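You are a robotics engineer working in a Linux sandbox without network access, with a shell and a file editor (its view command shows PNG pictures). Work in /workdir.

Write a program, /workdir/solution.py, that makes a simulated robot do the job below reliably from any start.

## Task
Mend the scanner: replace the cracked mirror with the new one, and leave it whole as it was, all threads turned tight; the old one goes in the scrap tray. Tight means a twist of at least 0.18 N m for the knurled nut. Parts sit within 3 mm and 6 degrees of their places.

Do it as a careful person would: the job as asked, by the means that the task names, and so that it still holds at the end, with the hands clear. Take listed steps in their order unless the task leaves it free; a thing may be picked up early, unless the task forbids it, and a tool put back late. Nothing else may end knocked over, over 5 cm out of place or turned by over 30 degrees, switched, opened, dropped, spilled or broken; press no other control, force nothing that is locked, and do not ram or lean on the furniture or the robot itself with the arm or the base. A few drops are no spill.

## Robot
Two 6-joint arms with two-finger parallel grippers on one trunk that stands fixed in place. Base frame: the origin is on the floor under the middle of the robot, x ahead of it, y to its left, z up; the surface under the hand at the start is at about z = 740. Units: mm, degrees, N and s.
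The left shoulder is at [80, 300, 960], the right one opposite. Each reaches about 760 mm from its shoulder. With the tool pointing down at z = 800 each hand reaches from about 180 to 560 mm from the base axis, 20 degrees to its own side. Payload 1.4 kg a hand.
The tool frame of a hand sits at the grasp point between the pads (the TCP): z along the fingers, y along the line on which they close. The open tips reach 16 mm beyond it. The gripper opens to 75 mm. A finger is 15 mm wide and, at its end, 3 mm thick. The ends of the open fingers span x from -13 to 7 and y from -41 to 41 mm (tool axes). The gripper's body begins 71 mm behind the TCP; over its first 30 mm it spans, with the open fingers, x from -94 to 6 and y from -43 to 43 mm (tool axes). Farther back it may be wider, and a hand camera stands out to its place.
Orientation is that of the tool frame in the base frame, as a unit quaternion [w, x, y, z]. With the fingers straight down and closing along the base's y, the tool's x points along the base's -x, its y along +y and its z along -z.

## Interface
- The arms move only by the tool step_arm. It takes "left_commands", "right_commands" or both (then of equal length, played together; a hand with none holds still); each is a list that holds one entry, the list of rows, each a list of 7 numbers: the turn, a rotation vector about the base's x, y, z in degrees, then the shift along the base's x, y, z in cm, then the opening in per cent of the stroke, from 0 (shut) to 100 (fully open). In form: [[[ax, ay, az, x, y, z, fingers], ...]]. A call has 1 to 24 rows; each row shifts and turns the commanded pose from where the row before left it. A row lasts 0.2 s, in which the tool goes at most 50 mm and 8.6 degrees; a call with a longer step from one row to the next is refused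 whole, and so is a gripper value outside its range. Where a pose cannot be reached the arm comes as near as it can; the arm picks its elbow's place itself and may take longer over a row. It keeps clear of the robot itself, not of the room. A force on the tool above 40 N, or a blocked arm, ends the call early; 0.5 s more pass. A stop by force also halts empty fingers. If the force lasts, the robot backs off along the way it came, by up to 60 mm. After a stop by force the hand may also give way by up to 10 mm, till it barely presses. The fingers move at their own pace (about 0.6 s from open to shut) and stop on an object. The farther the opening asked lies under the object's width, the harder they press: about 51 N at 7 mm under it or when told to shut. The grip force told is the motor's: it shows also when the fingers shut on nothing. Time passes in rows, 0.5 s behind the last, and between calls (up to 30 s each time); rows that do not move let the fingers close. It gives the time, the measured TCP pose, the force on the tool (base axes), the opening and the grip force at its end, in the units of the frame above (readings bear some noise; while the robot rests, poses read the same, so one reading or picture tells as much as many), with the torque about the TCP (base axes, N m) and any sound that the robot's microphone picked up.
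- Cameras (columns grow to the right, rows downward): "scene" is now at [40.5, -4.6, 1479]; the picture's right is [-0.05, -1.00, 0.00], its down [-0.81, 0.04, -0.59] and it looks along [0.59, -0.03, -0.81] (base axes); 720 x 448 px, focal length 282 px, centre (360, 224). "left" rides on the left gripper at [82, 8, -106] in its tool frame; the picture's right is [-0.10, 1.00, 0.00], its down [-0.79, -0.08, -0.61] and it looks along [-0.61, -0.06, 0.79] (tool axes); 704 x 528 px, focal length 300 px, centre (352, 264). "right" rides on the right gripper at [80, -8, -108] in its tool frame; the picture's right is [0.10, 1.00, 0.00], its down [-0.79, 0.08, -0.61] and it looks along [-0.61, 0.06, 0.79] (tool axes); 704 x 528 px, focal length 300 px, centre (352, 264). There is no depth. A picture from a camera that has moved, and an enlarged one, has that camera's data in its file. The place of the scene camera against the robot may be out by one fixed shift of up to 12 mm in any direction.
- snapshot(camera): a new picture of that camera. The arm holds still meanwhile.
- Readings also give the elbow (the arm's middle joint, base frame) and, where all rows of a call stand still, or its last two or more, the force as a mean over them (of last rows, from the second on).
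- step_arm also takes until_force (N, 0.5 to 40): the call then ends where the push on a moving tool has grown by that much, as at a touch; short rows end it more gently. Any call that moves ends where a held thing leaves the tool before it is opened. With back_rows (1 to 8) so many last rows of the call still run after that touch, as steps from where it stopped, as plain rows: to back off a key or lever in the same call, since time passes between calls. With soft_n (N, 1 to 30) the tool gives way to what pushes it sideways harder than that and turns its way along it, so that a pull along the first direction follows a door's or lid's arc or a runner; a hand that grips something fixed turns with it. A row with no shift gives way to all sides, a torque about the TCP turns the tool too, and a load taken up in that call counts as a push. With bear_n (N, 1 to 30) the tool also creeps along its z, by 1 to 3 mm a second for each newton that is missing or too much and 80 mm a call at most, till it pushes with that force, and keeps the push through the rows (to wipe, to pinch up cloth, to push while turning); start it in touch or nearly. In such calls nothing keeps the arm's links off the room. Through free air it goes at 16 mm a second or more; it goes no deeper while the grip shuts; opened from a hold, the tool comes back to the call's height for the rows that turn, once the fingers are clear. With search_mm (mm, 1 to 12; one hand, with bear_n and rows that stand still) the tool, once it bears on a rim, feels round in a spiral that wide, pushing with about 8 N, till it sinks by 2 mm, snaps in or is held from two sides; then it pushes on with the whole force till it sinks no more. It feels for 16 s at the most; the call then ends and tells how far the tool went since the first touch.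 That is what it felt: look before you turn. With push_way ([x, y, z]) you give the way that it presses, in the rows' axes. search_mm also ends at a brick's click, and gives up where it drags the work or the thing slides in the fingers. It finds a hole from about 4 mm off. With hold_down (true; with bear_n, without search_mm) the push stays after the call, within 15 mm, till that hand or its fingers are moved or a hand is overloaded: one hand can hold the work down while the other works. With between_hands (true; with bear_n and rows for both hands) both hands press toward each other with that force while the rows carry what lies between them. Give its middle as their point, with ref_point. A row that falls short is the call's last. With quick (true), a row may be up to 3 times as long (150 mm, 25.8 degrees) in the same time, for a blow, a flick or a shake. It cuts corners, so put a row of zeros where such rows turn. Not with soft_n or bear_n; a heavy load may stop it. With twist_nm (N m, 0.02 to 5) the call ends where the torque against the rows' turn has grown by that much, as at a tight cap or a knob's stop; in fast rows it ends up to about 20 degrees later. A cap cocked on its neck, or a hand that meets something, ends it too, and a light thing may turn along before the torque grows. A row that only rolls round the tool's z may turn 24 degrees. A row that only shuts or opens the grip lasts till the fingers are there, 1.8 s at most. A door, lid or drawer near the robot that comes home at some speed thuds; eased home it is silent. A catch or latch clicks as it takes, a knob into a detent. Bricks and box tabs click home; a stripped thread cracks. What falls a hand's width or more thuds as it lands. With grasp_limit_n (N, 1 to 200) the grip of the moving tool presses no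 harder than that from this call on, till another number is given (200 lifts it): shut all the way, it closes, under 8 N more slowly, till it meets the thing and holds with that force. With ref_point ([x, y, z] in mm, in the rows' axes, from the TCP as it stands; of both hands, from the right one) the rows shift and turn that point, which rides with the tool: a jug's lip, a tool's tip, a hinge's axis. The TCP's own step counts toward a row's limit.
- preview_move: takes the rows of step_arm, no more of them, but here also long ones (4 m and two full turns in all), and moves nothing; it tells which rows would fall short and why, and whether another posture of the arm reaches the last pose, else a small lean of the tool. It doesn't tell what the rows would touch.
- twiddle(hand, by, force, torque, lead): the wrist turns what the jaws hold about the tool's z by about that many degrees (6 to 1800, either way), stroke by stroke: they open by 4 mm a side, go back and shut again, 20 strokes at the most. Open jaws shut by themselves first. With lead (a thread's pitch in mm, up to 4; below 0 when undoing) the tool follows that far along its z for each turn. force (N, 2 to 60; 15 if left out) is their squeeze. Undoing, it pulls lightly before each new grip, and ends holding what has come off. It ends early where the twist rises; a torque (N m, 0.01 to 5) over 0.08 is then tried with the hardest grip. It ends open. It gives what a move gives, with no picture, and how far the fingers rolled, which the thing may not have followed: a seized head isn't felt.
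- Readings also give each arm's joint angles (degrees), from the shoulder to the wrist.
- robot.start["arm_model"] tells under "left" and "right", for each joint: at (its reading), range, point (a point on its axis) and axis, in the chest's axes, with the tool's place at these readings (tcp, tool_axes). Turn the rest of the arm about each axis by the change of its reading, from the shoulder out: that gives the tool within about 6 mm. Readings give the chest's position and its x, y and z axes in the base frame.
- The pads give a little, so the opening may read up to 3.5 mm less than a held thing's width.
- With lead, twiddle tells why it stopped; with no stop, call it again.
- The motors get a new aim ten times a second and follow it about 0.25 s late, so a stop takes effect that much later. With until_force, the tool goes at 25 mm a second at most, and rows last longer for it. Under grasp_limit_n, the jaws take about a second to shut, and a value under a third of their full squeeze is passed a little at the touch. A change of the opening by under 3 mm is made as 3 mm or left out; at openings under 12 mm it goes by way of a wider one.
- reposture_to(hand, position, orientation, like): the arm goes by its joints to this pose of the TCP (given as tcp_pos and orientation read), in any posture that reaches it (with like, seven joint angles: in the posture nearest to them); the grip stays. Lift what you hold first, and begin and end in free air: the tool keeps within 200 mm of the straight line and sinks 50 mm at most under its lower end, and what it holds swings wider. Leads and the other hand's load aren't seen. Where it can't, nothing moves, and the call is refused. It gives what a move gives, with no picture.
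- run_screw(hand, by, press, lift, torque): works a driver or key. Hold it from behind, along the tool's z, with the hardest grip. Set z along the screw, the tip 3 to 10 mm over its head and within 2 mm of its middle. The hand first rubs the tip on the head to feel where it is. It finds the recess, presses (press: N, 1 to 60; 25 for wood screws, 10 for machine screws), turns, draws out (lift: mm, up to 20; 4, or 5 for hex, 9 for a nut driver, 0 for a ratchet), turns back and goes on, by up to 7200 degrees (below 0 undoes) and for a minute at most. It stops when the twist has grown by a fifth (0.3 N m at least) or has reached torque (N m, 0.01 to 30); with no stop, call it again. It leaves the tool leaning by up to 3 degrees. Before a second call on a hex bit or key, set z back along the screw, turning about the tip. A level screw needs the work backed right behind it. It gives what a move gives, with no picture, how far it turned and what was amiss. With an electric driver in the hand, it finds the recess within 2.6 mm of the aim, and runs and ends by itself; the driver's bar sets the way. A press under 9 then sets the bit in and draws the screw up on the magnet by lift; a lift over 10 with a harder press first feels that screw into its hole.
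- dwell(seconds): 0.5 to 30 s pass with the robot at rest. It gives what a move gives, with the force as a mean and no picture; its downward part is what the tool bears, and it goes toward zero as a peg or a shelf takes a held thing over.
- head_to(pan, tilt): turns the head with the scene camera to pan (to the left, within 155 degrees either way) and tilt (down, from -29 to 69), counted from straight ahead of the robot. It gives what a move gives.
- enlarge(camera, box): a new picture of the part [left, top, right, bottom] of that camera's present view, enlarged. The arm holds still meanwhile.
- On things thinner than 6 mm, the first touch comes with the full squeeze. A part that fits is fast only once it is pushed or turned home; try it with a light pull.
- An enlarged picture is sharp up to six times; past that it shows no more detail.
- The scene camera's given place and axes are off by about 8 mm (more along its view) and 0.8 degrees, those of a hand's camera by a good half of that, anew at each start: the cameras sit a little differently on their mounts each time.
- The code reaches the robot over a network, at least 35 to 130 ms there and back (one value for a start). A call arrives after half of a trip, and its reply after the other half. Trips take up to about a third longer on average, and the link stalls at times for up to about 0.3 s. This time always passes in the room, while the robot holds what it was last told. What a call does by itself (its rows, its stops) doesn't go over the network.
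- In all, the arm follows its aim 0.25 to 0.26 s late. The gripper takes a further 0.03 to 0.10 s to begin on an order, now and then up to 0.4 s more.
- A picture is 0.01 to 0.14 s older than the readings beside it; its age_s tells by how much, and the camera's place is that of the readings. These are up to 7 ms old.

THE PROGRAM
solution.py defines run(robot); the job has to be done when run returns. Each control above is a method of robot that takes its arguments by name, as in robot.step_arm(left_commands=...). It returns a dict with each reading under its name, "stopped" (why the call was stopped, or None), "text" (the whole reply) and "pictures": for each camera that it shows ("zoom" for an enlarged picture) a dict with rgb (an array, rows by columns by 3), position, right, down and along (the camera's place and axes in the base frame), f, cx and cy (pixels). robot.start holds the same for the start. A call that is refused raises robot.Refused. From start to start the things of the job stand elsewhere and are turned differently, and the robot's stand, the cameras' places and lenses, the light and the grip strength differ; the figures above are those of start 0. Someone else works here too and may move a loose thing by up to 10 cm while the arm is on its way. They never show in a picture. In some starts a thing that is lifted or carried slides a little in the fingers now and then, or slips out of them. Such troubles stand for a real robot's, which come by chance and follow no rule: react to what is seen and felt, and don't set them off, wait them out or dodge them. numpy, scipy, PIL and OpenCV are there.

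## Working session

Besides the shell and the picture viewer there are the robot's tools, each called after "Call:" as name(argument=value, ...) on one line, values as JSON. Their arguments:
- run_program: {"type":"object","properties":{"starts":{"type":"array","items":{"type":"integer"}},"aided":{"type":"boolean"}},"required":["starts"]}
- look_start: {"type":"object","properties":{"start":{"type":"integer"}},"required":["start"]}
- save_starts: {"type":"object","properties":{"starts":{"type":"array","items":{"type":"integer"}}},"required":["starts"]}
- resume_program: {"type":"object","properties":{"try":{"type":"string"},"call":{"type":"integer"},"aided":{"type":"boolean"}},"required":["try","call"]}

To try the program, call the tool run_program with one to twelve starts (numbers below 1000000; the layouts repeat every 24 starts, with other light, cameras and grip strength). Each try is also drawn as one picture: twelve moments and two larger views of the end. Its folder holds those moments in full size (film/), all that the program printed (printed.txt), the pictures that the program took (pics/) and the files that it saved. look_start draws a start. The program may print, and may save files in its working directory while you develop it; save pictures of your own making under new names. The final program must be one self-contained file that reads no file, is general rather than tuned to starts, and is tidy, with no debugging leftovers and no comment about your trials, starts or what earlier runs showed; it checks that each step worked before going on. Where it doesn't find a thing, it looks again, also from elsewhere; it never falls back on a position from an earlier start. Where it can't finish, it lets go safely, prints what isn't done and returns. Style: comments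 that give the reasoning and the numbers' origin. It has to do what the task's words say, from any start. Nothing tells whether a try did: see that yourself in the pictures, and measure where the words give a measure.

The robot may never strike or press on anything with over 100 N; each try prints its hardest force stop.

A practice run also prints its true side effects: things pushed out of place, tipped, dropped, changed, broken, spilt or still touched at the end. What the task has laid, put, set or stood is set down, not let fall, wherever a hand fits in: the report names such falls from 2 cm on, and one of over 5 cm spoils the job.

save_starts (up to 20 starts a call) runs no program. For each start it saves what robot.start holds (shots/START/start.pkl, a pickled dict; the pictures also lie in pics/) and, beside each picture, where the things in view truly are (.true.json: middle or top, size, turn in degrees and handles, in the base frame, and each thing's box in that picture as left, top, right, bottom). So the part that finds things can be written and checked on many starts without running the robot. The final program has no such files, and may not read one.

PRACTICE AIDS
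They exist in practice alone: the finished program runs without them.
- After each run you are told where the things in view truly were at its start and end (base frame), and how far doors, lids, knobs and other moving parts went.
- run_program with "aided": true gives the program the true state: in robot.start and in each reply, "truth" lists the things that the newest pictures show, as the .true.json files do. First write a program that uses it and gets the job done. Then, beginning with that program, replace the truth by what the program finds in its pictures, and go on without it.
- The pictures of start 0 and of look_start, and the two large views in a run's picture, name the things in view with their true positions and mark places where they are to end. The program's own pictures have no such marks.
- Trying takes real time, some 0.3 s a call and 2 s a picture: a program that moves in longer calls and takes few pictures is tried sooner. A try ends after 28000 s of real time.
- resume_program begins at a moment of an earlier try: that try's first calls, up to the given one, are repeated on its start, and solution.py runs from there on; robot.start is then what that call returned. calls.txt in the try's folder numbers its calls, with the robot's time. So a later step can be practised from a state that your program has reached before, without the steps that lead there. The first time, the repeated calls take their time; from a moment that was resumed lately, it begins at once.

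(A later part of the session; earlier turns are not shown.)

Call:
run_program(starts=[48,49,50,51,52,53,54,55,56,57,58,59], aided=true)

```text
start 48: the program ran to its end; ended at 1519 s after 877 calls; force stops 0; side effects: none; picture: runs/027_start48/film.png
truly, at the start (base frame, mm): scanner body middle [504.0, -289.0, 800.0], turned -83.0 degrees; mirror middle [650.0, -280.0, 764.0], turned 129.0 degrees; light shield middle [504.0, -289.0, 795.0], turned -83.0 degrees; scanner window middle [504.0, -289.0, 812.0], turned -83.0 degrees; laser head middle [504.0, -289.0, 854.0], turned -83.0 degrees; knurled nut middle [498.0, -238.0, 854.0], turned -83.0 degrees; knurled nut middle [511.0, -341.0, 854.0], turned -83.0 degrees; cracked mirror middle [504.0, -289.0, 810.0], turned -83.0 degrees; scan scrap top [562.0, -98.0, 744.0], turned -106.0 degrees; scrap tray middle [562.0, -98.0, 755.0], turned -106.0 degrees
truly, at the end (base frame, mm): scanner body middle [504.0, -290.0, 800.0], turned -83.0 degrees; mirror middle [504.0, -290.0, 810.0], turned -83.0 degrees; light shield middle [504.0, -290.0, 795.0], turned -84.0 degrees; scanner window middle [504.0, -289.0, 812.0], turned -91.0 degrees; laser head middle [504.0, -290.0, 854.0], turned -83.0 degrees; knurled nut middle [498.0, -238.0, 854.0], turned -44.0 degrees; knurled nut middle [510.0, -341.0, 854.0], turned -29.0 degrees; cracked mirror middle [566.0, -96.0, 768.0], turned -85.0 degrees; scan scrap top [562.0, -98.0, 744.0], turned -106.0 degrees
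While trying to fit the new mirror: no hand can get at the new mirror.
While trying to fit the new mirror: no hand can get at the new mirror.
While trying to fit the new mirror: the right hand falls short of its place.
A nut is tight: the twist read 0.38 N m.
A nut is tight: the twist read 0.40 N m.
The scanner is mended.
calls 877 t 1518.9

start 49: the program ran to its end; ended at 1537 s after 906 calls; force stops 0; side effects: none; picture: runs/027_start49/film.png
truly, at the start (base frame, mm): scanner body middle [495.0, -231.0, 800.0], turned -82.0 degrees; mirror middle [653.0, -197.0, 764.0], turned -175.0 degrees; light shield middle [495.0, -231.0, 795.0], turned -82.0 degrees; scanner window middle [495.0, -231.0, 812.0], turned -82.0 degrees; laser head middle [495.0, -231.0, 854.0], turned -82.0 degrees; knurled nut middle [487.0, -179.0, 854.0], turned -82.0 degrees; knurled nut middle [502.0, -282.0, 854.0], turned -82.0 degrees; cracked mirror middle [495.0, -231.0, 810.0], turned -82.0 degrees; scan scrap top [526.0, -19.0, 744.0], turned 65.0 degrees; scrap tray middle [526.0, -19.0, 755.0], turned 65.0 degrees
truly, at the end (base frame, mm): scanner body middle [494.0, -231.0, 800.0], turned -82.0 degrees; mirror middle [494.0, -231.0, 810.0], turned -82.0 degrees; light shield middle [494.0, -231.0, 795.0], turned -75.0 degrees; scanner window middle [494.0, -231.0, 812.0], turned -80.0 degrees; laser head middle [494.0, -231.0, 854.0], turned -82.0 degrees; knurled nut middle [487.0, -179.0, 854.0], turned -36.0 degrees; knurled nut middle [502.0, -282.0, 854.0], turned -52.0 degrees; cracked mirror middle [530.0, -16.0, 768.0], turned -67.0 degrees; scan scrap top [526.0, -19.0, 744.0], turned 65.0 degrees
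While trying to take a nut off: the nut isn't standing where it was put.
While trying to take a nut off: the right hand was stopped: stopped in row 5 (right hand): the held thing left the tool; the commanded pose is now the measured one.
A nut is tight: the twist read 0.40 N m.
A nut is tight: the twist read 0.37 N m.
The scanner is mended.
calls 906 t 1537.3

start 50: the program ran to its end; ended at 1396 s after 810 calls; force stops 0; side effects: none; picture: runs/027_start50/film.png
truly, at the start (base frame, mm): scanner body middle [450.0, -145.0, 800.0], turned -102.0 degrees; mirror middle [603.0, -217.0, 764.0], turned 120.0 degrees; light shield middle [450.0, -145.0, 795.0], turned -102.0 degrees; scanner window middle [450.0, -145.0, 812.0], turned -102.0 degrees; laser head middle [450.0, -145.0, 854.0], turned -102.0 degrees; knurled nut middle [461.0, -94.0, 854.0], turned -102.0 degrees; knurled nut middle [439.0, -196.0, 854.0], turned -102.0 degrees; cracked mirror middle [450.0, -145.0, 810.0], turned -102.0 degrees; scan scrap top [499.0, 52.0, 744.0], turned -57.0 degrees; scrap tray middle [499.0, 52.0, 755.0], turned -57.0 degrees
truly, at the end (base frame, mm): scanner body middle [450.0, -144.0, 800.0], turned -102.0 degrees; light shield middle [449.0, -144.0, 795.0], turned -99.0 degrees; scanner window middle [450.0, -144.0, 812.0], turned -95.0 degrees; laser head middle [450.0, -144.0, 854.0], turned -102.0 degrees; knurled nut middle [461.0, -93.0, 854.0], turned -55.0 degrees; knurled nut middle [439.0, -195.0, 854.0], turned -68.0 degrees; cracked mirror middle [502.0, 57.0, 768.0], turned -28.0 degrees; scan scrap top [499.0, 53.0, 744.0], turned -58.0 degrees
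A nut is tight: the twist read 0.40 N m.
A nut is tight: the twist read 0.37 N m.
The scanner is mended.
calls 810 t 1396.3

start 51: the program ran to its end; ended at 1585 s after 916 calls; force stops 0; side effects: none; picture: runs/027_start51/film.png
truly, at the start (base frame, mm): scanner body middle [537.0, -282.0, 800.0], turned -125.0 degrees; mirror middle [575.0, -426.0, 764.0], turned 16.0 degrees; light shield middle [536.0, -282.0, 795.0], turned -125.0 degrees; scanner window middle [536.0, -282.0, 812.0], turned -125.0 degrees; laser head middle [536.0, -282.0, 854.0], turned -125.0 degrees; knurled nut middle [566.0, -239.0, 854.0], turned -125.0 degrees; knurled nut middle [507.0, -325.0, 854.0], turned -125.0 degrees; cracked mirror middle [536.0, -282.0, 810.0], turned -125.0 degrees; scan scrap top [511.0, 47.0, 744.0], turned -86.0 degrees; scrap tray middle [511.0, 47.0, 755.0], turned -86.0 degrees
truly, at the end (base frame, mm): scanner body middle [536.0, -281.0, 800.0], turned -125.0 degrees; mirror middle [536.0, -281.0, 810.0], turned -124.0 degrees; light shield middle [535.0, -281.0, 795.0], turned -120.0 degrees; scanner window middle [536.0, -281.0, 812.0], turned -124.0 degrees; laser head middle [536.0, -281.0, 854.0], turned -125.0 degrees; knurled nut middle [566.0, -239.0, 854.0], turned -26.0 degrees; knurled nut middle [506.0, -324.0, 854.0], turned -91.0 degrees; cracked mirror middle [515.0, 49.0, 768.0], turned -35.0 degrees; scan scrap top [511.0, 47.0, 744.0], turned -86.0 degrees
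While trying to fit the new mirror: the right hand falls short of its place.
While trying to fit the new mirror: the right hand falls short of its place.
A nut is tight: the twist read 0.38 N m.
A nut is tight: the twist read 0.35 N m.
The scanner is mended.
calls 916 t 1584.6

start 52: the program ran to its end; ended at 1554 s after 882 calls; force stops 0; side effects: none; picture: runs/027_start52/film.png
truly, at the start (base frame, mm): scanner body middle [461.0, -65.0, 800.0], turned -95.0 degrees; mirror middle [575.0, -60.0, 764.0], turned -149.0 degrees; light shield middle [461.0, -65.0, 795.0], turned -95.0 degrees; scanner window middle [461.0, -65.0, 812.0], turned -95.0 degrees; laser head middle [461.0, -65.0, 854.0], turned -95.0 degrees; knurled nut middle [465.0, -14.0, 854.0], turned -95.0 degrees; knurled nut middle [456.0, -117.0, 854.0], turned -95.0 degrees; cracked mirror middle [461.0, -65.0, 810.0], turned -95.0 degrees; scan scrap top [552.0, 259.0, 744.0], turned -91.0 degrees; scrap tray middle [552.0, 259.0, 755.0], turned -91.0 degrees
truly, at the end (base frame, mm): scanner body middle [460.0, -65.0, 800.0], turned -94.0 degrees; mirror middle [459.0, -65.0, 810.0], turned -94.0 degrees; light shield middle [459.0, -65.0, 795.0], turned -80.0 degrees; scanner window middle [459.0, -65.0, 812.0], turned -81.0 degrees; laser head middle [459.0, -65.0, 854.0], turned -94.0 degrees; knurled nut middle [463.0, -13.0, 854.0], turned -85.0 degrees; knurled nut middle [456.0, -116.0, 854.0], turned -56.0 degrees; cracked mirror middle [553.0, 260.0, 768.0], turned 9.0 degrees; scan scrap top [552.0, 259.0, 744.0], turned -91.0 degrees
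A nut is tight: the twist read 0.36 N m.
A nut is tight: the twist read 0.39 N m.
The scanner is mended.
calls 882 t 1553.6

start 53: the program ran to its end; ended at 1732 s after 951 calls; force stops 0; side effects: none; picture: runs/027_start53/film.png
truly, at the start (base frame, mm): scanner body middle [487.0, 31.0, 800.0], turned -178.0 degrees; mirror middle [520.0, -178.0, 764.0], turned 131.0 degrees; light shield middle [487.0, 31.0, 795.0], turned -178.0 degrees; scanner window middle [487.0, 31.0, 812.0], turned -178.0 degrees; laser head middle [487.0, 31.0, 854.0], turned -178.0 degrees; knurled nut middle [539.0, 32.0, 854.0], turned -178.0 degrees; knurled nut middle [435.0, 29.0, 854.0], turned -178.0 degrees; cracked mirror middle [487.0, 31.0, 810.0], turned -178.0 degrees; scan scrap top [606.0, 251.0, 744.0], turned -64.0 degrees; scrap tray middle [606.0, 251.0, 755.0], turned -64.0 degrees
truly, at the end (base frame, mm): scanner body middle [487.0, 29.0, 800.0], turned -177.0 degrees; scanner window middle [487.0, 28.0, 812.0], turned -165.0 degrees; laser head middle [488.0, 29.0, 854.0], turned -177.0 degrees; knurled nut middle [539.0, 32.0, 860.0], turned -98.0 degrees; knurled nut middle [436.0, 26.0, 854.0], turned -137.0 degrees; cracked mirror middle [615.0, 250.0, 768.0], turned -56.0 degrees; scan scrap top [607.0, 251.0, 744.0], turned -64.0 degrees
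While trying to put the cracked mirror in the scrap tray: the cracked mirror has been moved.
A nut is tight: the twist read 0.36 N m.
While trying to put a nut on and turn it tight: the scanner isn't seen.
While trying to put a nut on and turn it tight: the scanner isn't seen.
While trying to put a nut on and turn it tight: the scanner isn't seen.
While trying to put a nut on and turn it tight: the scanner isn't seen.
While trying to put a nut on and turn it tight: the scanner isn't seen.
While trying to put a nut on and turn it tight: the scanner isn't seen.
While trying to put a nut on and turn it tight: the scanner isn't seen.
While trying to put a nut on and turn it tight: the scanner isn't seen.
Not done: put a nut on and turn it tight.
calls 951 t 1731.5

start 54: the program ran to its end; ended at 1344 s after 782 calls; force stops 0; side effects: none; picture: runs/027_start54/film.png
truly, at the start (base frame, mm): scanner body middle [464.0, -395.0, 800.0], turned -168.0 degrees; mirror middle [430.0, -524.0, 764.0], turned 161.0 degrees; light shield middle [464.0, -395.0, 795.0], turned -168.0 degrees; scanner window middle [464.0, -395.0, 812.0], turned -168.0 degrees; laser head middle [464.0, -395.0, 854.0], turned -168.0 degrees; knurled nut middle [514.0, -385.0, 854.0], turned -168.0 degrees; knurled nut middle [413.0, -406.0, 854.0], turned -168.0 degrees; cracked mirror middle [464.0, -395.0, 810.0], turned -168.0 degrees; scan scrap top [429.0, -161.0, 744.0], turned -65.0 degrees; scrap tray middle [429.0, -161.0, 755.0], turned -65.0 degrees
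truly, at the end (base frame, mm): scanner body middle [463.0, -396.0, 800.0], turned -169.0 degrees; mirror middle [463.0, -396.0, 810.0], turned -169.0 degrees; light shield middle [462.0, -396.0, 795.0], turned -163.0 degrees; scanner window middle [463.0, -396.0, 812.0], turned -158.0 degrees; laser head middle [463.0, -396.0, 854.0], turned -169.0 degrees; knurled nut middle [514.0, -386.0, 854.0], turned -10.0 degrees; knurled nut middle [412.0, -406.0, 854.0], turned -124.0 degrees; cracked mirror middle [430.0, -159.0, 768.0], turned -156.0 degrees; scan scrap top [429.0, -161.0, 744.0], turned -65.0 degrees
A nut is tight: the twist read 0.36 N m.
A nut is tight: the twist read 0.41 N m.
The scanner is mended.
calls 782 t 1343.9

start 55: the program ran to its end; ended at 1003 s after 566 calls; force stops 0; side effects: none; picture: runs/027_start55/film.png
truly, at the start (base frame, mm): scanner body middle [488.0, -70.0, 800.0], turned -22.0 degrees; mirror middle [474.0, -222.0, 764.0], turned -27.0 degrees; light shield middle [488.0, -70.0, 795.0], turned -22.0 degrees; scanner window middle [488.0, -70.0, 812.0], turned -22.0 degrees; laser head middle [488.0, -70.0, 854.0], turned -22.0 degrees; knurled nut middle [440.0, -50.0, 854.0], turned -22.0 degrees; knurled nut middle [536.0, -89.0, 854.0], turned -22.0 degrees; scan scrap top [538.0, 96.0, 744.0], turned -81.0 degrees; scrap tray middle [538.0, 96.0, 755.0], turned -81.0 degrees
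truly, at the end (base frame, mm): scanner body middle [488.0, -70.0, 800.0], turned -23.0 degrees; mirror middle [423.0, -270.0, 764.0], turned -27.0 degrees; light shield middle [337.0, -207.0, 749.0], turned 20.0 degrees; scanner window middle [321.0, 45.0, 766.0], turned 19.0 degrees; laser head middle [383.0, -370.0, 756.0], turned -60.0 degrees; knurled nut middle [367.0, -28.0, 747.0], turned 106.0 degrees; knurled nut middle [365.0, -133.0, 747.0], turned 103.0 degrees; cracked mirror middle [546.0, 101.0, 768.0], turned -32.0 degrees; scan scrap top [539.0, 96.0, 744.0], turned -81.0 degrees
While trying to fit the new mirror: the new mirror has been moved.
While trying to fit the new mirror: the right hand falls short of its place.
While trying to fit the new mirror: the right hand falls short of its place.
While trying to fit the new mirror: the right hand falls short of its place.
While trying to fit the new mirror: the right hand falls short of its place.
While trying to fit the new mirror: the right hand falls short of its place.
While trying to fit the new mirror: the right hand falls short of its place.
While trying to fit the new mirror: the right hand falls short of its place.
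Not done: fit the new mirror; fit the light shield; fit the window; fit the laser head; put a nut on and turn it tight; put a nut on and turn it tight.
calls 566 t 1002.9

start 56: the program ran to its end; ended at 948 s after 456 calls; force stops 0; side effects: none; picture: runs/027_start56/film.png
truly, at the start (base frame, mm): scanner body middle [467.0, -108.0, 800.0], turned -25.0 degrees; mirror middle [439.0, -379.0, 764.0], turned -60.0 degrees; light shield middle [467.0, -108.0, 795.0], turned -25.0 degrees; scanner window middle [467.0, -108.0, 812.0], turned -25.0 degrees; laser head middle [467.0, -108.0, 854.0], turned -25.0 degrees; knurled nut middle [420.0, -86.0, 854.0], turned -25.0 degrees; knurled nut middle [514.0, -130.0, 854.0], turned -25.0 degrees; cracked mirror middle [467.0, -108.0, 810.0], turned -25.0 degrees; scan scrap top [427.0, 132.0, 744.0], turned -120.0 degrees; scrap tray middle [427.0, 132.0, 755.0], turned -120.0 degrees
truly, at the end (base frame, mm): scanner body middle [467.0, -112.0, 800.0], turned -22.0 degrees; mirror middle [439.0, -379.0, 764.0], turned -60.0 degrees; light shield middle [468.0, -112.0, 795.0], turned -22.0 degrees; scanner window middle [468.0, -112.0, 812.0], turned -22.0 degrees; laser head middle [349.0, -123.0, 756.0], turned -106.0 degrees; knurled nut middle [354.0, -50.0, 747.0], turned 96.0 degrees; knurled nut middle [458.0, -218.0, 747.0], turned -62.0 degrees; cracked mirror middle [467.0, -112.0, 810.0], turned -22.0 degrees; scan scrap top [427.0, 132.0, 744.0], turned -120.0 degrees
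While trying to take the laser head off: the right hand was stopped: stopped in row 8 (right hand): the held thing left the tool; the commanded pose is now the measured one.
While trying to take the laser head off: the laser head is lost.
While trying to take the laser head off: the laser head is lost.
While trying to take the laser head off: the laser head is lost.
While trying to take the laser head off: the laser head is lost.
While trying to take the laser head off: the laser head is lost.
While trying to take the laser head off: the laser head is lost.
While trying to take the laser head off: the laser head is lost.
Not done: take the laser head off; take the window off; take the light shield off; see which way the mirror faces; put the cracked mirror in the scrap tray; fit the new mirror; fit the light shield; fit the window; fit the laser head; put a nut on and turn it tight; put a nut on and turn it tight.
calls 456 t 948.2

start 57: the program ran to its end; ended at 458 s after 258 calls; force stops 0; side effects: none; picture: runs/027_start57/film.png
truly, at the start (base frame, mm): scanner body middle [382.0, -205.0, 800.0], turned -58.0 degrees; mirror middle [575.0, -216.0, 764.0], turned 86.0 degrees; light shield middle [382.0, -205.0, 795.0], turned -58.0 degrees; scanner window middle [382.0, -205.0, 812.0], turned -58.0 degrees; laser head middle [382.0, -205.0, 854.0], turned -58.0 degrees; knurled nut middle [355.0, -160.0, 854.0], turned -58.0 degrees; knurled nut middle [410.0, -249.0, 854.0], turned -58.0 degrees; cracked mirror middle [382.0, -205.0, 810.0], turned -58.0 degrees; scan scrap top [478.0, -15.0, 744.0], turned -112.0 degrees; scrap tray middle [478.0, -15.0, 755.0], turned -112.0 degrees
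truly, at the end (base frame, mm): scanner body middle [382.0, -204.0, 800.0], turned -58.0 degrees; mirror middle [575.0, -216.0, 764.0], turned 86.0 degrees; light shield middle [382.0, -204.0, 795.0], turned -58.0 degrees; scanner window middle [382.0, -205.0, 812.0], turned -58.0 degrees; laser head middle [382.0, -205.0, 854.0], turned -58.0 degrees; knurled nut middle [422.0, -83.0, 747.0], turned 150.0 degrees; knurled nut middle [410.0, -249.0, 854.0], turned -58.0 degrees; cracked mirror middle [382.0, -204.0, 810.0], turned -58.0 degrees; scan scrap top [478.0, -15.0, 744.0], turned -112.0 degrees
While trying to take a nut off: the right hand was stopped: stopped in row 12 (right hand): the held thing left the tool; the commanded pose is now the measured one.
While trying to take a nut off: the nut is lost.
While trying to take a nut off: the nut is lost.
While trying to take a nut off: the nut isn't seen.
While trying to take a nut off: the nut isn't seen.
While trying to take a nut off: the nut isn't seen.
While trying to take a nut off: no hand can get at the nut.
While trying to take a nut off: the nut isn't seen.
Not done: take a nut off; take a nut off; take the laser head off; take the window off; take the light shield off; see which way the mirror faces; put the cracked mirror in the scrap tray; fit the new mirror; fit the light shield; fit the window; fit the laser head; put a nut on and turn it tight; put a nut on and turn it tight.
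calls 258 t 457.5

start 58: the program ran to its end; ended at 1455 s after 824 calls; force stops 0; side effects: none; picture: runs/027_start58/film.png
truly, at the start (base frame, mm): scanner body middle [377.0, -111.0, 800.0], turned -137.0 degrees; mirror middle [583.0, -148.0, 764.0], turned -54.0 degrees; light shield middle [377.0, -111.0, 795.0], turned -137.0 degrees; scanner window middle [377.0, -111.0, 812.0], turned -137.0 degrees; laser head middle [377.0, -111.0, 854.0], turned -137.0 degrees; knurled nut middle [415.0, -75.0, 854.0], turned -137.0 degrees; knurled nut middle [339.0, -146.0, 854.0], turned -137.0 degrees; cracked mirror middle [377.0, -111.0, 810.0], turned -137.0 degrees; scan scrap top [458.0, 92.0, 744.0], turned 104.0 degrees; scrap tray middle [458.0, 92.0, 755.0], turned 104.0 degrees
truly, at the end (base frame, mm): scanner body middle [377.0, -111.0, 800.0], turned -137.0 degrees; mirror middle [377.0, -111.0, 810.0], turned -137.0 degrees; light shield middle [377.0, -111.0, 795.0], turned -133.0 degrees; scanner window middle [377.0, -111.0, 812.0], turned -117.0 degrees; laser head middle [377.0, -111.0, 854.0], turned -137.0 degrees; knurled nut middle [415.0, -75.0, 854.0], turned -95.0 degrees; knurled nut middle [339.0, -146.0, 854.0], turned -91.0 degrees; cracked mirror middle [457.0, 92.0, 768.0], turned 165.0 degrees; scan scrap top [458.0, 91.0, 744.0], turned 104.0 degrees
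While trying to fit the window: the window has been moved.
A nut is tight: the twist read 0.31 N m.
A nut is tight: the twist read 0.37 N m.
The scanner is mended.
calls 824 t 1454.6

start 59: the program ran to its end; ended at 1131 s after 710 calls; force stops 0; side effects: none; picture: runs/027_start59/film.png
truly, at the start (base frame, mm): scanner body middle [506.0, -284.0, 800.0], turned -119.0 degrees; mirror middle [342.0, -141.0, 764.0], turned -120.0 degrees; light shield middle [506.0, -284.0, 795.0], turned -119.0 degrees; scanner window middle [506.0, -284.0, 812.0], turned -119.0 degrees; laser head middle [506.0, -284.0, 854.0], turned -119.0 degrees; knurled nut middle [531.0, -238.0, 854.0], turned -119.0 degrees; knurled nut middle [480.0, -329.0, 854.0], turned -119.0 degrees; cracked mirror middle [506.0, -284.0, 810.0], turned -119.0 degrees; scan scrap top [516.0, 6.0, 744.0], turned 2.0 degrees; scrap tray middle [516.0, 6.0, 755.0], turned 2.0 degrees
truly, at the end (base frame, mm): scanner body middle [506.0, -284.0, 800.0], turned -119.0 degrees; mirror middle [506.0, -283.0, 810.0], turned -118.0 degrees; light shield middle [506.0, -283.0, 795.0], turned -113.0 degrees; scanner window middle [505.0, -284.0, 812.0], turned -119.0 degrees; laser head middle [505.0, -284.0, 854.0], turned -119.0 degrees; knurled nut middle [468.0, -151.0, 747.0], turned 28.0 degrees; knurled nut middle [454.0, -404.0, 747.0], turned -161.0 degrees; cracked mirror middle [519.0, 10.0, 768.0], turned -38.0 degrees; scan scrap top [516.0, 6.0, 744.0], turned 2.0 degrees
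While trying to fit the new mirror: the hand has no room to fit the new mirror.
While trying to put a nut on and turn it tight: the right hand falls short of its place.
While trying to put a nut on and turn it tight: the right hand falls short of its place.
While trying to put a nut on and turn it tight: the right hand falls short of its place.
While trying to put a nut on and turn it tight: the right hand falls short of its place.
While trying to put a nut on and turn it tight: the right hand falls short of its place.
While trying to put a nut on and turn it tight: the right hand falls short of its place.
While trying to put a nut on and turn it tight: the right hand falls short of its place.
While trying to put a nut on and turn it tight: the right hand falls short of its place.
Not done: put a nut on and turn it tight; put a nut on and turn it tight.
calls 710 t 1130.6
```

```bash
cd /workdir && wc -l src/*.py dev/*.py && ls runs | tail -30
```

```text
    95 src/10_geometry.py
    83 src/20_shapes.py
   192 src/30_vision.py
    65 src/35_table.py
   259 src/40_arm.py
   145 src/50_planning.py
   293 src/60_bench.py
   411 src/70_job.py
    19 src/90_run.py
    43 dev/base0.py
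    27 dev/ck.py
    42 dev/dbg.py
    16 dev/e1.py
    33 dev/e10.py
    18 dev/e2.py
    31 dev/e3.py
    23 dev/e4.py
    19 dev/e5.py
    29 dev/e6.py
    15 dev/e7.py
    27 dev/e8.py
    21 dev/e9.py
     4 dev/ed.py
    63 dev/g1.py
    65 dev/g2.py
    36 dev/g3.py
    33 dev/g4.py
     6 dev/g5.py
    29 dev/g6.py
   102 dev/j0.py
    18 dev/m1.py
    59 dev/m2.py
    16 dev/m3.py
    13 dev/m4.py
     5 dev/mkres.py
    15 dev/mont.py
    16 dev/off.py
    31 dev/p1.py
     7 dev/rep.py
     2 dev/res.py
    16 dev/st.py
    26 dev/t1.py
   102 dev/trace.py
     8 dev/v1.py
    10 dev/v2.py
    11 dev/v3.py
    12 dev/v4.py
    22 dev/v5.py
    11 dev/verbose.py
   105 dev/vis0.py
   175 dev/vision_old.py
    20 dev/wide.py
    13 dev/wide2.py
    29 dev/wide3.py
    10 dev/wide4.py
     7 dev/wide5.py
  3003 total
019_start26
019_start27
019_start28
019_start29
019_start30
019_start31
019_start32
019_start34
019_start35
020_start28
021_start28
021_start30
022_start28
022_start30
023_start28
024_start28
025_start29
026_start29
027_start48
027_start49
027_start50
027_start51
027_start52
027_start53
027_start54
027_start55
027_start56
027_start57
027_start58
027_start59
```

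```bash
cd /workdir && cat src/10_geometry.py src/20_shapes.py
```

```text
"""Mend the laser scanner: take it apart, swap the mirror and build it up again.

Units are mm, degrees, N and N m. A pose is a 4x4 matrix. The "world" is the base frame as the
hand cameras measure it, with the scanner's body as the landmark.
"""
from contextlib import suppress
from functools import reduce
from itertools import chain, product

import cv2
import numpy as np
from scipy.spatial import ConvexHull
from scipy.spatial.transform import Rotation


class Trouble(Exception):
    """A step that has gone wrong."""


# ---------------------------------------------------------------- poses

def rot(vector):
    return Rotation.from_rotvec(np.radians(vector)).as_matrix()


def rotvec(T):
    return np.degrees(Rotation.from_matrix(T[:3, :3]).as_rotvec())


def pose(p=(0, 0, 0), R=np.eye(3)):
    T = np.eye(4)
    T[:3, :3], T[:3, 3] = R, p
    return T


def upright(x, y, z, yaw=0.0):
    return pose((x, y, z), rot([0, 0, yaw]))


def inv(T):
    return pose(-T[:3, :3].T @ T[:3, 3], T[:3, :3].T)


def apply(T, points):
    return np.asarray(points, float) @ T[:3, :3].T + T[:3, 3]


def nudge(v):
    """The pose of a small shift v[:3] and turn v[3:]."""
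    return pose(v[:3], rot(v[3:]))


def gap(A, B):
    """Shift and turn from pose A to pose B, in the axes that both are given in."""
    return np.r_[B[:3, 3] - A[:3, 3], rotvec(B[:3, :3] @ A[:3, :3].T)]


def moved(T, v):
    """The inverse of gap: T shifted by v[:3] and turned by v[3:] about its own origin."""
    return pose(T[:3, 3] + v[:3], rot(v[3:]) @ T[:3, :3])


def raised(T, dz):
    return pose((0, 0, dz)) @ T


def wrap(angle):
    return (angle + 180) % 360 - 180


def yaw_of(T):
    """Turn about the vertical, read off the y axis, which a lean of the hand leaves level."""
    return np.degrees(np.arctan2(-T[0, 1], T[1, 1]))


def levelled(T):
    return upright(*T[:3, 3], yaw_of(T))


def tilt_of(T):
    return np.degrees(np.arccos(np.clip(T[2, 2], -1, 1)))


def tool_pose(p, yaw, lean):
    """Fingers down, then leant about the line on which they close so that they point away from
    the camera's side. The pads stay upright, so a leant hand still grips an upright part true."""
    return pose(p, rot([0, 0, yaw]) @ rot([0, -lean, 0]) @ np.diag([-1.0, 1.0, -1.0]))


def lean_of(T):
    return np.degrees(np.arctan2(-T[2, 0], -T[2, 2]))


norm = np.linalg.norm


# ---------------------------------------------------------------- shapes

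# Typical colours. Only the direction of the difference across an edge is used, so the light may vary.
YELLOW, BLACK, TEAL = (170, 135, 30), (35, 35, 35), (78, 108, 107)
RED, ANY = (150, 35, 30), (np.nan,) * 3
TABLE, DECK = 740.0, 786.0   # heights of the table and of the body's top
POST = 52.0                  # the posts' distance from the spindle


class Solid:
    """A convex piece. Only a piece with 'traced' set has an outline that is true enough to fit."""

    def __init__(self, points, colour=ANY, traced=True):
        hull = ConvexHull(points)
        self.points = np.asarray(points, float)[hull.vertices]
        self.planes = np.unique(hull.equations.round(4), axis=0)
        self.colour, self.traced = colour, traced
        self.middle = (self.points.min(0) + self.points.max(0)) / 2
        self.radius = norm(self.points - self.middle, axis=1).max()


def turned(profile, x=0.0, y=0.0, n=40):
    """Points of a body of revolution from (radius, height) pairs."""
    a = np.arange(n) * 2 * np.pi / n
    return np.vstack([np.c_[x + r * np.cos(a), y + r * np.sin(a), np.full(n, z)] for r, z in profile])


def cylinder(r, z0, z1, x=0.0, y=0.0, n=40):
    return turned([(r, z0), (r, z1)], x, y, n)


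def disc(r, z, x=0.0, slope=0.0):
    """A film on a face, whose outline is a rim, a hole or the mirror's glass."""
    points = cylinder(r, z, z + 0.02, x)
    return points + points[:, 1:2] * [0, 0, slope]


def box(xs, ys, zs):
    return np.array([[x, y, z] for x in xs for y in ys for z in zs], float)


def rounded_box(hx, hy, z0, z1, r):
    a = np.radians([0, 30, 60, 90])
    ball = np.array([[np.cos(e) * np.cos(t), np.cos(e) * np.sin(t), np.sin(e)] for e in a for t in a]) * r
    half = np.array([hx, hy, (z1 - z0) / 2]) - r
    return np.vstack([(half + ball) * s for s in box(*[(-1, 1)] * 3)]) + [0, 0, (z0 + z1) / 2]


# The sizes were measured in many pictures of the parts. The body's origin is the middle of its
# top, every other part's is the middle of its foot.
BODY = ([Solid(rounded_box(67.5, 42.5, -44.4, 0, 3.6), YELLOW),
         Solid(cylinder(32.6, -0.2, 4.7), BLACK)]
        + [Solid(cylinder(2.77, -0.2, 0.4, x, y, 20), BLACK) for x in (-58, 58) for y in (-33, 33)]
        + [Solid(cylinder(5, -0.1, 52, x, n=16), traced=False) for x in (-POST, POST)]
        + [Solid(cylinder(3, 52, 74, x, n=16), traced=False) for x in (-POST, POST)])
HEAD = [Solid(np.vstack([cylinder(r, 0, 7.9, x) for x, r in ((0, 29.7), (-POST, 11.7), (POST, 11.7))]), BLACK),
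        Solid(turned([(16, 7.7), (16, 29.7), (15.35, 31.3), (13.8, 31.95)]), YELLOW),
        Solid(disc(3.9, 7.95, -POST)), Solid(disc(3.9, 7.95, POST))]
NUT = [Solid(cylinder(13.1, 4.8, 14.8)), Solid(disc(3.95, 14.85)), Solid(cylinder(7, 0, 4.9), traced=False)]
WINDOW = [Solid(cylinder(28, 0, 52)), Solid(disc(25.4, 52.05))]
SHIELD = [Solid(turned([(23.5, 0.2), (23.5, 17.2), (22.9, 17.8)])), Solid(disc(16.7, 17.85))]
MIRROR = [Solid(turned([(19.45, 0), (19.45, 2.6), (18.95, 3.1)])),
          Solid(np.vstack([disc(15, 3), disc(15, 34.3, slope=0.9)])), Solid(disc(13.85, 34.55, slope=0.9))]
TRAY = [Solid(np.vstack([cylinder(8, 0.5, 30, x, y, 24) for x in (-57, 57) for y in (-47, 47)]), RED)]
TRAY_WALLS = [Solid(box(xs, ys, (0, 30)), RED) for s in (-1, 1)
              for xs, ys in (((62 * s, 65 * s), (-55, 55)), ((-65, 65), (52 * s, 55 * s)))]

# A finger's outline in the tool frame, y counted from its pad: back edge, end, tip, outer edge.
FINGER = np.array([[-46.9, 2.02, -32.4], [-11.6, -0.32, 7.1], [4.87, -0.09, 15.47],
                   [6.16, 2.69, 15.52], [6.34, 7.63, -12.74], [6.61, 15.03, -30.92]])


def hand_solids(width, margin=0.0):
    """The fingers and the gripper's body in the tool frame, as far as they hide things."""
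    m = margin
    tip = [[5 + m, -m, 16 + m], [6.5 + m, 3 + m, 16 + m], [-12 - m, -m, 7.5 + m], [-12 - m, 3.5 + m, 7.5 + m],
           [6.5 + m, -m, -13], [6.5 + m, 8 + m, -13], [-30 - m, -m, -13], [-30 - m, 8 + m, -13]]
    root = tip[4:] + [[x, y, -71] for x in (7 + m, -84 - m) for y in (-m, 32 + m)]
    solids = [Solid((np.array(piece) + [0, width / 2, 0]) * [1, s, 1], BLACK, False)
              for piece in (tip, root) for s in (-1, 1)]
    return solids + [Solid(box((-94, 8 + m), (-60, 60), (-100, -60 + m)), BLACK, False)]
```

```bash
cd /workdir && cat src/40_arm.py
```

```text
# ---------------------------------------------------------------- the arms

# Link sizes, from robot.start["arm_model"]: shoulder offset, upper arm, forearm, wrist link.
SHOULDER, UPPER, FORE, LINK = 20.0, 264.0, 252.2, 74.0
ELBOW_ZERO = 13.75                     # the elbow's reading when the arm is straight
WRIST = np.array([-44.0, 0.0, -166.3])  # where the last two axes meet, in the tool frame


def posture(base, T):
    """Joint angles (swing, shoulder, elbow, pitch, side, roll) for a tool pose, and the joints'
    points and axes. Beyond reach the elbow comes out straight."""
    wrist = apply(T, WRIST)
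    swing = np.arctan2(wrist[1] - base[1], wrist[0] - base[0])
    up, out = np.array([0, 0, 1.0]), np.array([np.cos(swing), np.sin(swing), 0])
    across, z = np.array([-out[1], out[0], 0]), T[:3, 2]

    def way(angle):
        return out * np.sin(angle) + up * np.cos(angle)

    pitch = np.arctan2(z @ out, z[2]) % (2 * np.pi)
    shoulder, knuckle = base + SHOULDER * out, wrist - LINK * way(pitch)
    span = knuckle - shoulder
    bend = np.arccos(np.clip((span @ span - UPPER ** 2 - FORE ** 2) / (2 * UPPER * FORE), -1, 1))
    rise = np.arctan2(span @ out, span[2]) - np.arctan2(FORE * np.sin(bend), UPPER + FORE * np.cos(bend))
    roll = np.arctan2(-way(pitch + np.pi / 2) @ T[:3, 1], way(pitch + np.pi / 2) @ T[:3, 0])
    angles = np.degrees([swing, rise, bend, pitch - rise - bend, np.arcsin(z @ across), roll])
    angles += [0, 0, ELBOW_ZERO, -ELBOW_ZERO, 0, 0]
    points = np.array([base, shoulder, shoulder + UPPER * way(rise), knuckle, wrist, wrist])
    return angles, points, np.array([up, across, across, across, way(pitch - np.pi / 2), z])


def joint_room(angles):
    """Degrees to the nearest joint limit (arm_model's ranges). The elbow stays 14 degrees short
    of straight, where the arm could no longer correct along its length."""
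    _, rise, elbow, pitch, side, roll = angles
    return min(118 - rise, 88 + rise, elbow - ELBOW_ZERO - 14, 165 - elbow, 88 - abs(pitch),
               80 - abs(side), 118 - abs(roll))


class Survey:
    """A Kalman filter for where the hands truly are. Its state is the scanner's x, y and yaw and,
    for each arm: six joint offsets, a shift of its base and of its tool, the sag of three joints
    with reach, and a slack (backlash) that fades as the hand travels."""
    ARM_SPREAD = np.r_[0.5, 1.0, 1.2, 3.5, 2.5, 1.5, [12.0] * 3, 0.5, 0.3, 1.0, 0.4, 0.4, 0.3]
    SLACK = np.r_[[0.6] * 3, [0.15] * 3]

    def __init__(self):
        spread = np.r_[self.ARM_SPREAD, self.SLACK]
        self.x = np.zeros(3 + 2 * len(spread))
        self.P = np.diag(np.r_[30, 30, 10, spread, spread] ** 2)
        self.block = {"left": np.arange(3, 24), "right": np.arange(24, 45)}
        self.seen_from = {}

    def body(self, x=None):
        x = self.x if x is None else x
        return upright(x[0], x[1], DECK, x[2])

    def loosen_body(self, mm, degrees):
        self.P[:3, :3] += np.diag([mm, mm, degrees]) ** 2

    def kept_slack(self, side, reading):
        step = gap(self.seen_from.get(side, reading), reading)
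        return np.exp(-norm(step[:3]) / 120 - norm(step[3:]) / 60)

    def true_pose(self, arm, reading, x=None):
        e = (self.x if x is None else x)[self.block[arm.side]]
        _, points, axes = posture(arm.base, reading)
        offsets = e[:6].copy()
        offsets[1:4] += e[12:15] * norm((points[4] - points[1:4])[:, :2], axis=1) / (400, 250, 70)
        turns = Rotation.from_rotvec(np.radians(axes * offsets[:, None])).as_matrix()
        T = pose(e[6:9])
        for point, R in zip(points, turns):
            T = T @ pose(point - R @ point, R)
        return moved(T @ reading @ pose(e[9:12]), e[15:] * self.kept_slack(arm.side, reading))

    def update(self, arm, reading, found):
        """Take in a fit of the body in that arm's camera."""
        slack, kept = self.block[arm.side][15:], self.kept_slack(arm.side, reading)
        self.x[slack] *= kept
        self.P[slack] *= kept
        self.P[:, slack] *= kept
        self.P[slack, slack] += self.SLACK ** 2 * max(1 - kept ** 2, 0.3)
        self.seen_from[arm.side] = reading

        def miss(x):
            seen = inv(self.true_pose(arm, reading, x) @ arm.mount) @ self.body(x)
            return gap(np.eye(4), inv(found.T) @ seen)

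        noise = np.linalg.inv(found.information + 1e-4 * np.eye(6)) * 2 + np.diag([0.1] * 3 + [0.08] * 3) ** 2
        x, H = self.x.copy(), np.zeros((6, len(self.x)))
        for _ in range(2):
            here = miss(x)
            for i in np.r_[0:3, self.block[arm.side]]:
                H[:, i] = (miss(x + 0.01 * np.eye(len(x))[i]) - here) / 0.01
            innovation = -here - H @ (self.x - x)
            S = H @ self.P @ H.T + noise
            # Far beyond chance: the scanner has been moved, or the joints' offsets were too sure.
            if innovation @ np.linalg.solve(S, innovation) > 25:
                self.loosen_body(norm(innovation[:3]) + 1, norm(innovation[3:]) + 0.5)
                joints = self.block[arm.side][:6]
                self.P[joints, joints] += (self.ARM_SPREAD[:6] / 5) ** 2
                S = H @ self.P @ H.T + noise
            gain = self.P @ H.T @ np.linalg.inv(S)
            x = self.x + gain @ innovation
        self.x, self.P = x, self.P - gain @ S @ gain.T


class Arm:
    """One arm, moved by true poses of its tool."""

    def __init__(self, robot, side, survey):
        self.robot, self.side, self.survey = robot, side, survey
        self.sign = 1 if side == "left" else -1
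        shoulder = robot.start["arm_model"][side]["point"]
        self.base = np.array(robot.start["chest position"]) + [shoulder[0][0], shoulder[0][1], shoulder[1][2]]
        # The camera's nominal place in the tool frame (task description) and its turn as first told.
        self.take(robot.start)
        told = Picture(robot.start["pictures"][side]).told
        self.nominal = pose((80, 8 * self.sign, -108), (inv(self.reading) @ told)[:3, :3])
        self.mount, self.calibrated, self.views = self.nominal, False, 0
        self.opening = self.width
        self.aim = self.reading   # the commanded pose, which the robot doesn't tell
        self.margin = 0.0         # degrees of the joints' ranges that are given up after falling short
        self.at_rest = True

    def take(self, reply):
        w, x, y, z = reply[self.side + "_orientation"]
        self.reading = pose(reply[self.side + "_tcp_pos"], Rotation.from_quat([x, y, z, w]).as_matrix())
        self.width = reply[self.side + "_gripper_width"]
        self.force = np.array(reply.get(self.side + "_mean force", reply[self.side + "_wrist_force"]))
        self.torque = np.array(reply[self.side + "_ft_torque"])
        self.reply = reply
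        return reply

    @property
    def tool(self):
        return self.survey.true_pose(self, self.reading)

    def reading_for(self, T, rounds=3):
        reading = T
        for _ in range(rounds):
            reading = reading @ inv(self.survey.true_pose(self, reading)) @ T
        return reading

    def play(self, steps, openings=None, **options):
        """Send steps (shift, turn) of the commanded pose, 24 a call; stop with the first call that stops."""
        openings = [self.opening] * len(steps) if openings is None else openings
        rows = [[*map(float, step[3:]), *map(float, step[:3] / 10), float(np.clip(mm / 0.75, 0, 100))]
                for step, mm in zip(steps, openings)]
        self.opening, self.at_rest = openings[-1], False
        options = {name: value for name, value in options.items() if value is not None}
        for i in range(0, len(rows), 24):
            reply = self.take(self.robot.step_arm(**{self.side + "_commands": [rows[i:i + 24]]}, **options))
            self.aim = reduce(moved, steps[i:i + 24], self.aim)
            stopped = reply["stopped"] or "out of reach" in reply["text"]
            if stopped or "bear_n" in options:
                self.aim = self.reading
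            if stopped:
                return False
        return True

    def lagging(self):
        """The pose from which to count the next steps. Counting from the reading makes up for what
        friction leaves; but only so far, lest the command runs away from a hand that is held up."""
        lead = gap(self.reading, self.aim)
        excess = [v * max(0, 1 - most / max(norm(v), 1e-9)) for v, most in ((lead[:3], 5), (lead[3:], 2))]
        return moved(self.reading, np.concatenate(excess))

    def steps_along(self, poses, mm=30, degrees=7):
        """Steps from the present reading through true poses, none longer than mm or degrees."""
        steps, here, last = [], self.tool, self.lagging()
        for goal in poses:
            way = gap(here, goal)
            n = int(np.ceil(max(norm(way[:3]) / mm, norm(way[3:]) / degrees, 1e-6)))
            for k in range(1, n + 1):
                reading = self.reading_for(moved(here, way * k / n))
                steps.append(gap(last, reading))
                last = reading
            here = goal
        if len(steps) > 2:   # ease in and out, or the soft arm swings
            steps = [steps[0] / 3, steps[0] * 2 / 3, *steps[1:-1], steps[-1] * 2 / 3, steps[-1] / 3]
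        return steps

    def move(self, *poses, mm=30, degrees=7, **options):
        return self.play(self.steps_along(poses, mm, degrees), **options)

    def settle(self, T, within, tries=3):
        """Friction leaves the tool a millimetre or two off its command: correct that by the readings."""
        for _ in range(tries):
            miss = gap(self.tool, T)
            if norm(miss[:2]) < within and abs(miss[2]) < 1.5 * within and norm(miss[3:]) < within:
                return
            self.play([step * 0.4 for step in self.steps_along([T], 15, 5) for _ in range(2)] + [np.zeros(6)])
        if norm(gap(self.tool, T)[:3]) > 4:
            self.margin = min(self.margin + 2, 6)
            raise Trouble(f"the {self.side} hand falls short of its place")

    def rest(self):
        """A stretched arm swings on by some millimetres after a move, which its motors don't show."""
        if not self.at_rest:
            self.take(self.robot.dwell(seconds=0.5))
        self.at_rest = True

    def grip(self, mm):
        self.play([np.zeros(6)] * 3, [mm] * 3)

    def sink(self, mm, push):
        """Go down by about this much, or a few millimetres more, but only till the load bears with
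        that push. Free of it, the tool creeps 1.5 mm a call for each newton. Tells if it got that far."""
        floor = self.tool[2, 3] - mm
        while True:
            z = self.tool[2, 3]
            rows = int(np.clip((z - floor) / 2, 0, 7))
            self.play([np.r_[0, 0, -1.2, 0, 0, 0]] * rows + [np.zeros(6)] * 6, bear_n=push, push_way=[0, 0, -1])
            if z - self.tool[2, 3] < 0.6 * push + 1.2 * rows or self.tool[2, 3] < floor - 6:
                return self.tool[2, 3] < floor + 2

    def feel_in(self):
        """Feel round on a rim till the load drops into its hole."""
        self.play([np.zeros(6)] * 2, bear_n=6, push_way=[0, 0, -1], search_mm=3)

    @property
    def camera(self):
        return self.tool @ self.mount

    def picture(self, points=None):
        """A hand picture, enlarged round these points (tool frame) if given. Its camera's pose is
        also the freshest and finest reading of the tool."""
        self.rest()
        if points is None:
            picture = Picture(self.robot.snapshot(camera=self.side)["pictures"][self.side])
        else:
            picture = enlarged(self.robot, self.side, apply(inv(self.mount), points))
        self.reading = picture.told @ inv(self.nominal)
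        return picture

    def calibrate(self):
        """Find how the camera truly sits on its mount, from the outline of the open fingers."""
        picture = self.picture(box((8, -30), (-50, 50), (22, -30)))
        found = search(picture, lambda T: finger_edges(picture, T, self.width), inv(self.nominal),
                       [4] * 3 + [0.3] * 3, 12, lifts=range(-12, 13, 2))
        if found.share > 0.7:
            self.mount, self.calibrated = inv(found.T), True
        return self.calibrated


def enlarged(robot, camera, points, rim=12):
    """A picture of the part of a camera's view that holds these points (camera frame)."""
    lens = robot.start["pictures"][camera]
    size = np.array(lens["rgb"].shape[1::-1])
    pixels = lens["f"] * points[:, :2] / np.maximum(points[:, 2:], 20) + [lens["cx"], lens["cy"]]
    low, high = np.clip(pixels.min(0) - rim, 0, size), np.clip(pixels.max(0) + rim, 0, size)
    least = lens["f"] * 130 / max(points[:, 2].mean(), 20) / size[0]   # finer than that, the knurl would show
    half = size / 2 * np.clip(max(*(high - low) / size, least), 0.25, 1)
    middle = np.clip((low + high) / 2, half, size - half)
    corners = [int(round(v)) for v in np.r_[middle - half, middle + half]]
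    return Picture(robot.enlarge(camera=camera, box=corners)["pictures"]["zoom"])
```

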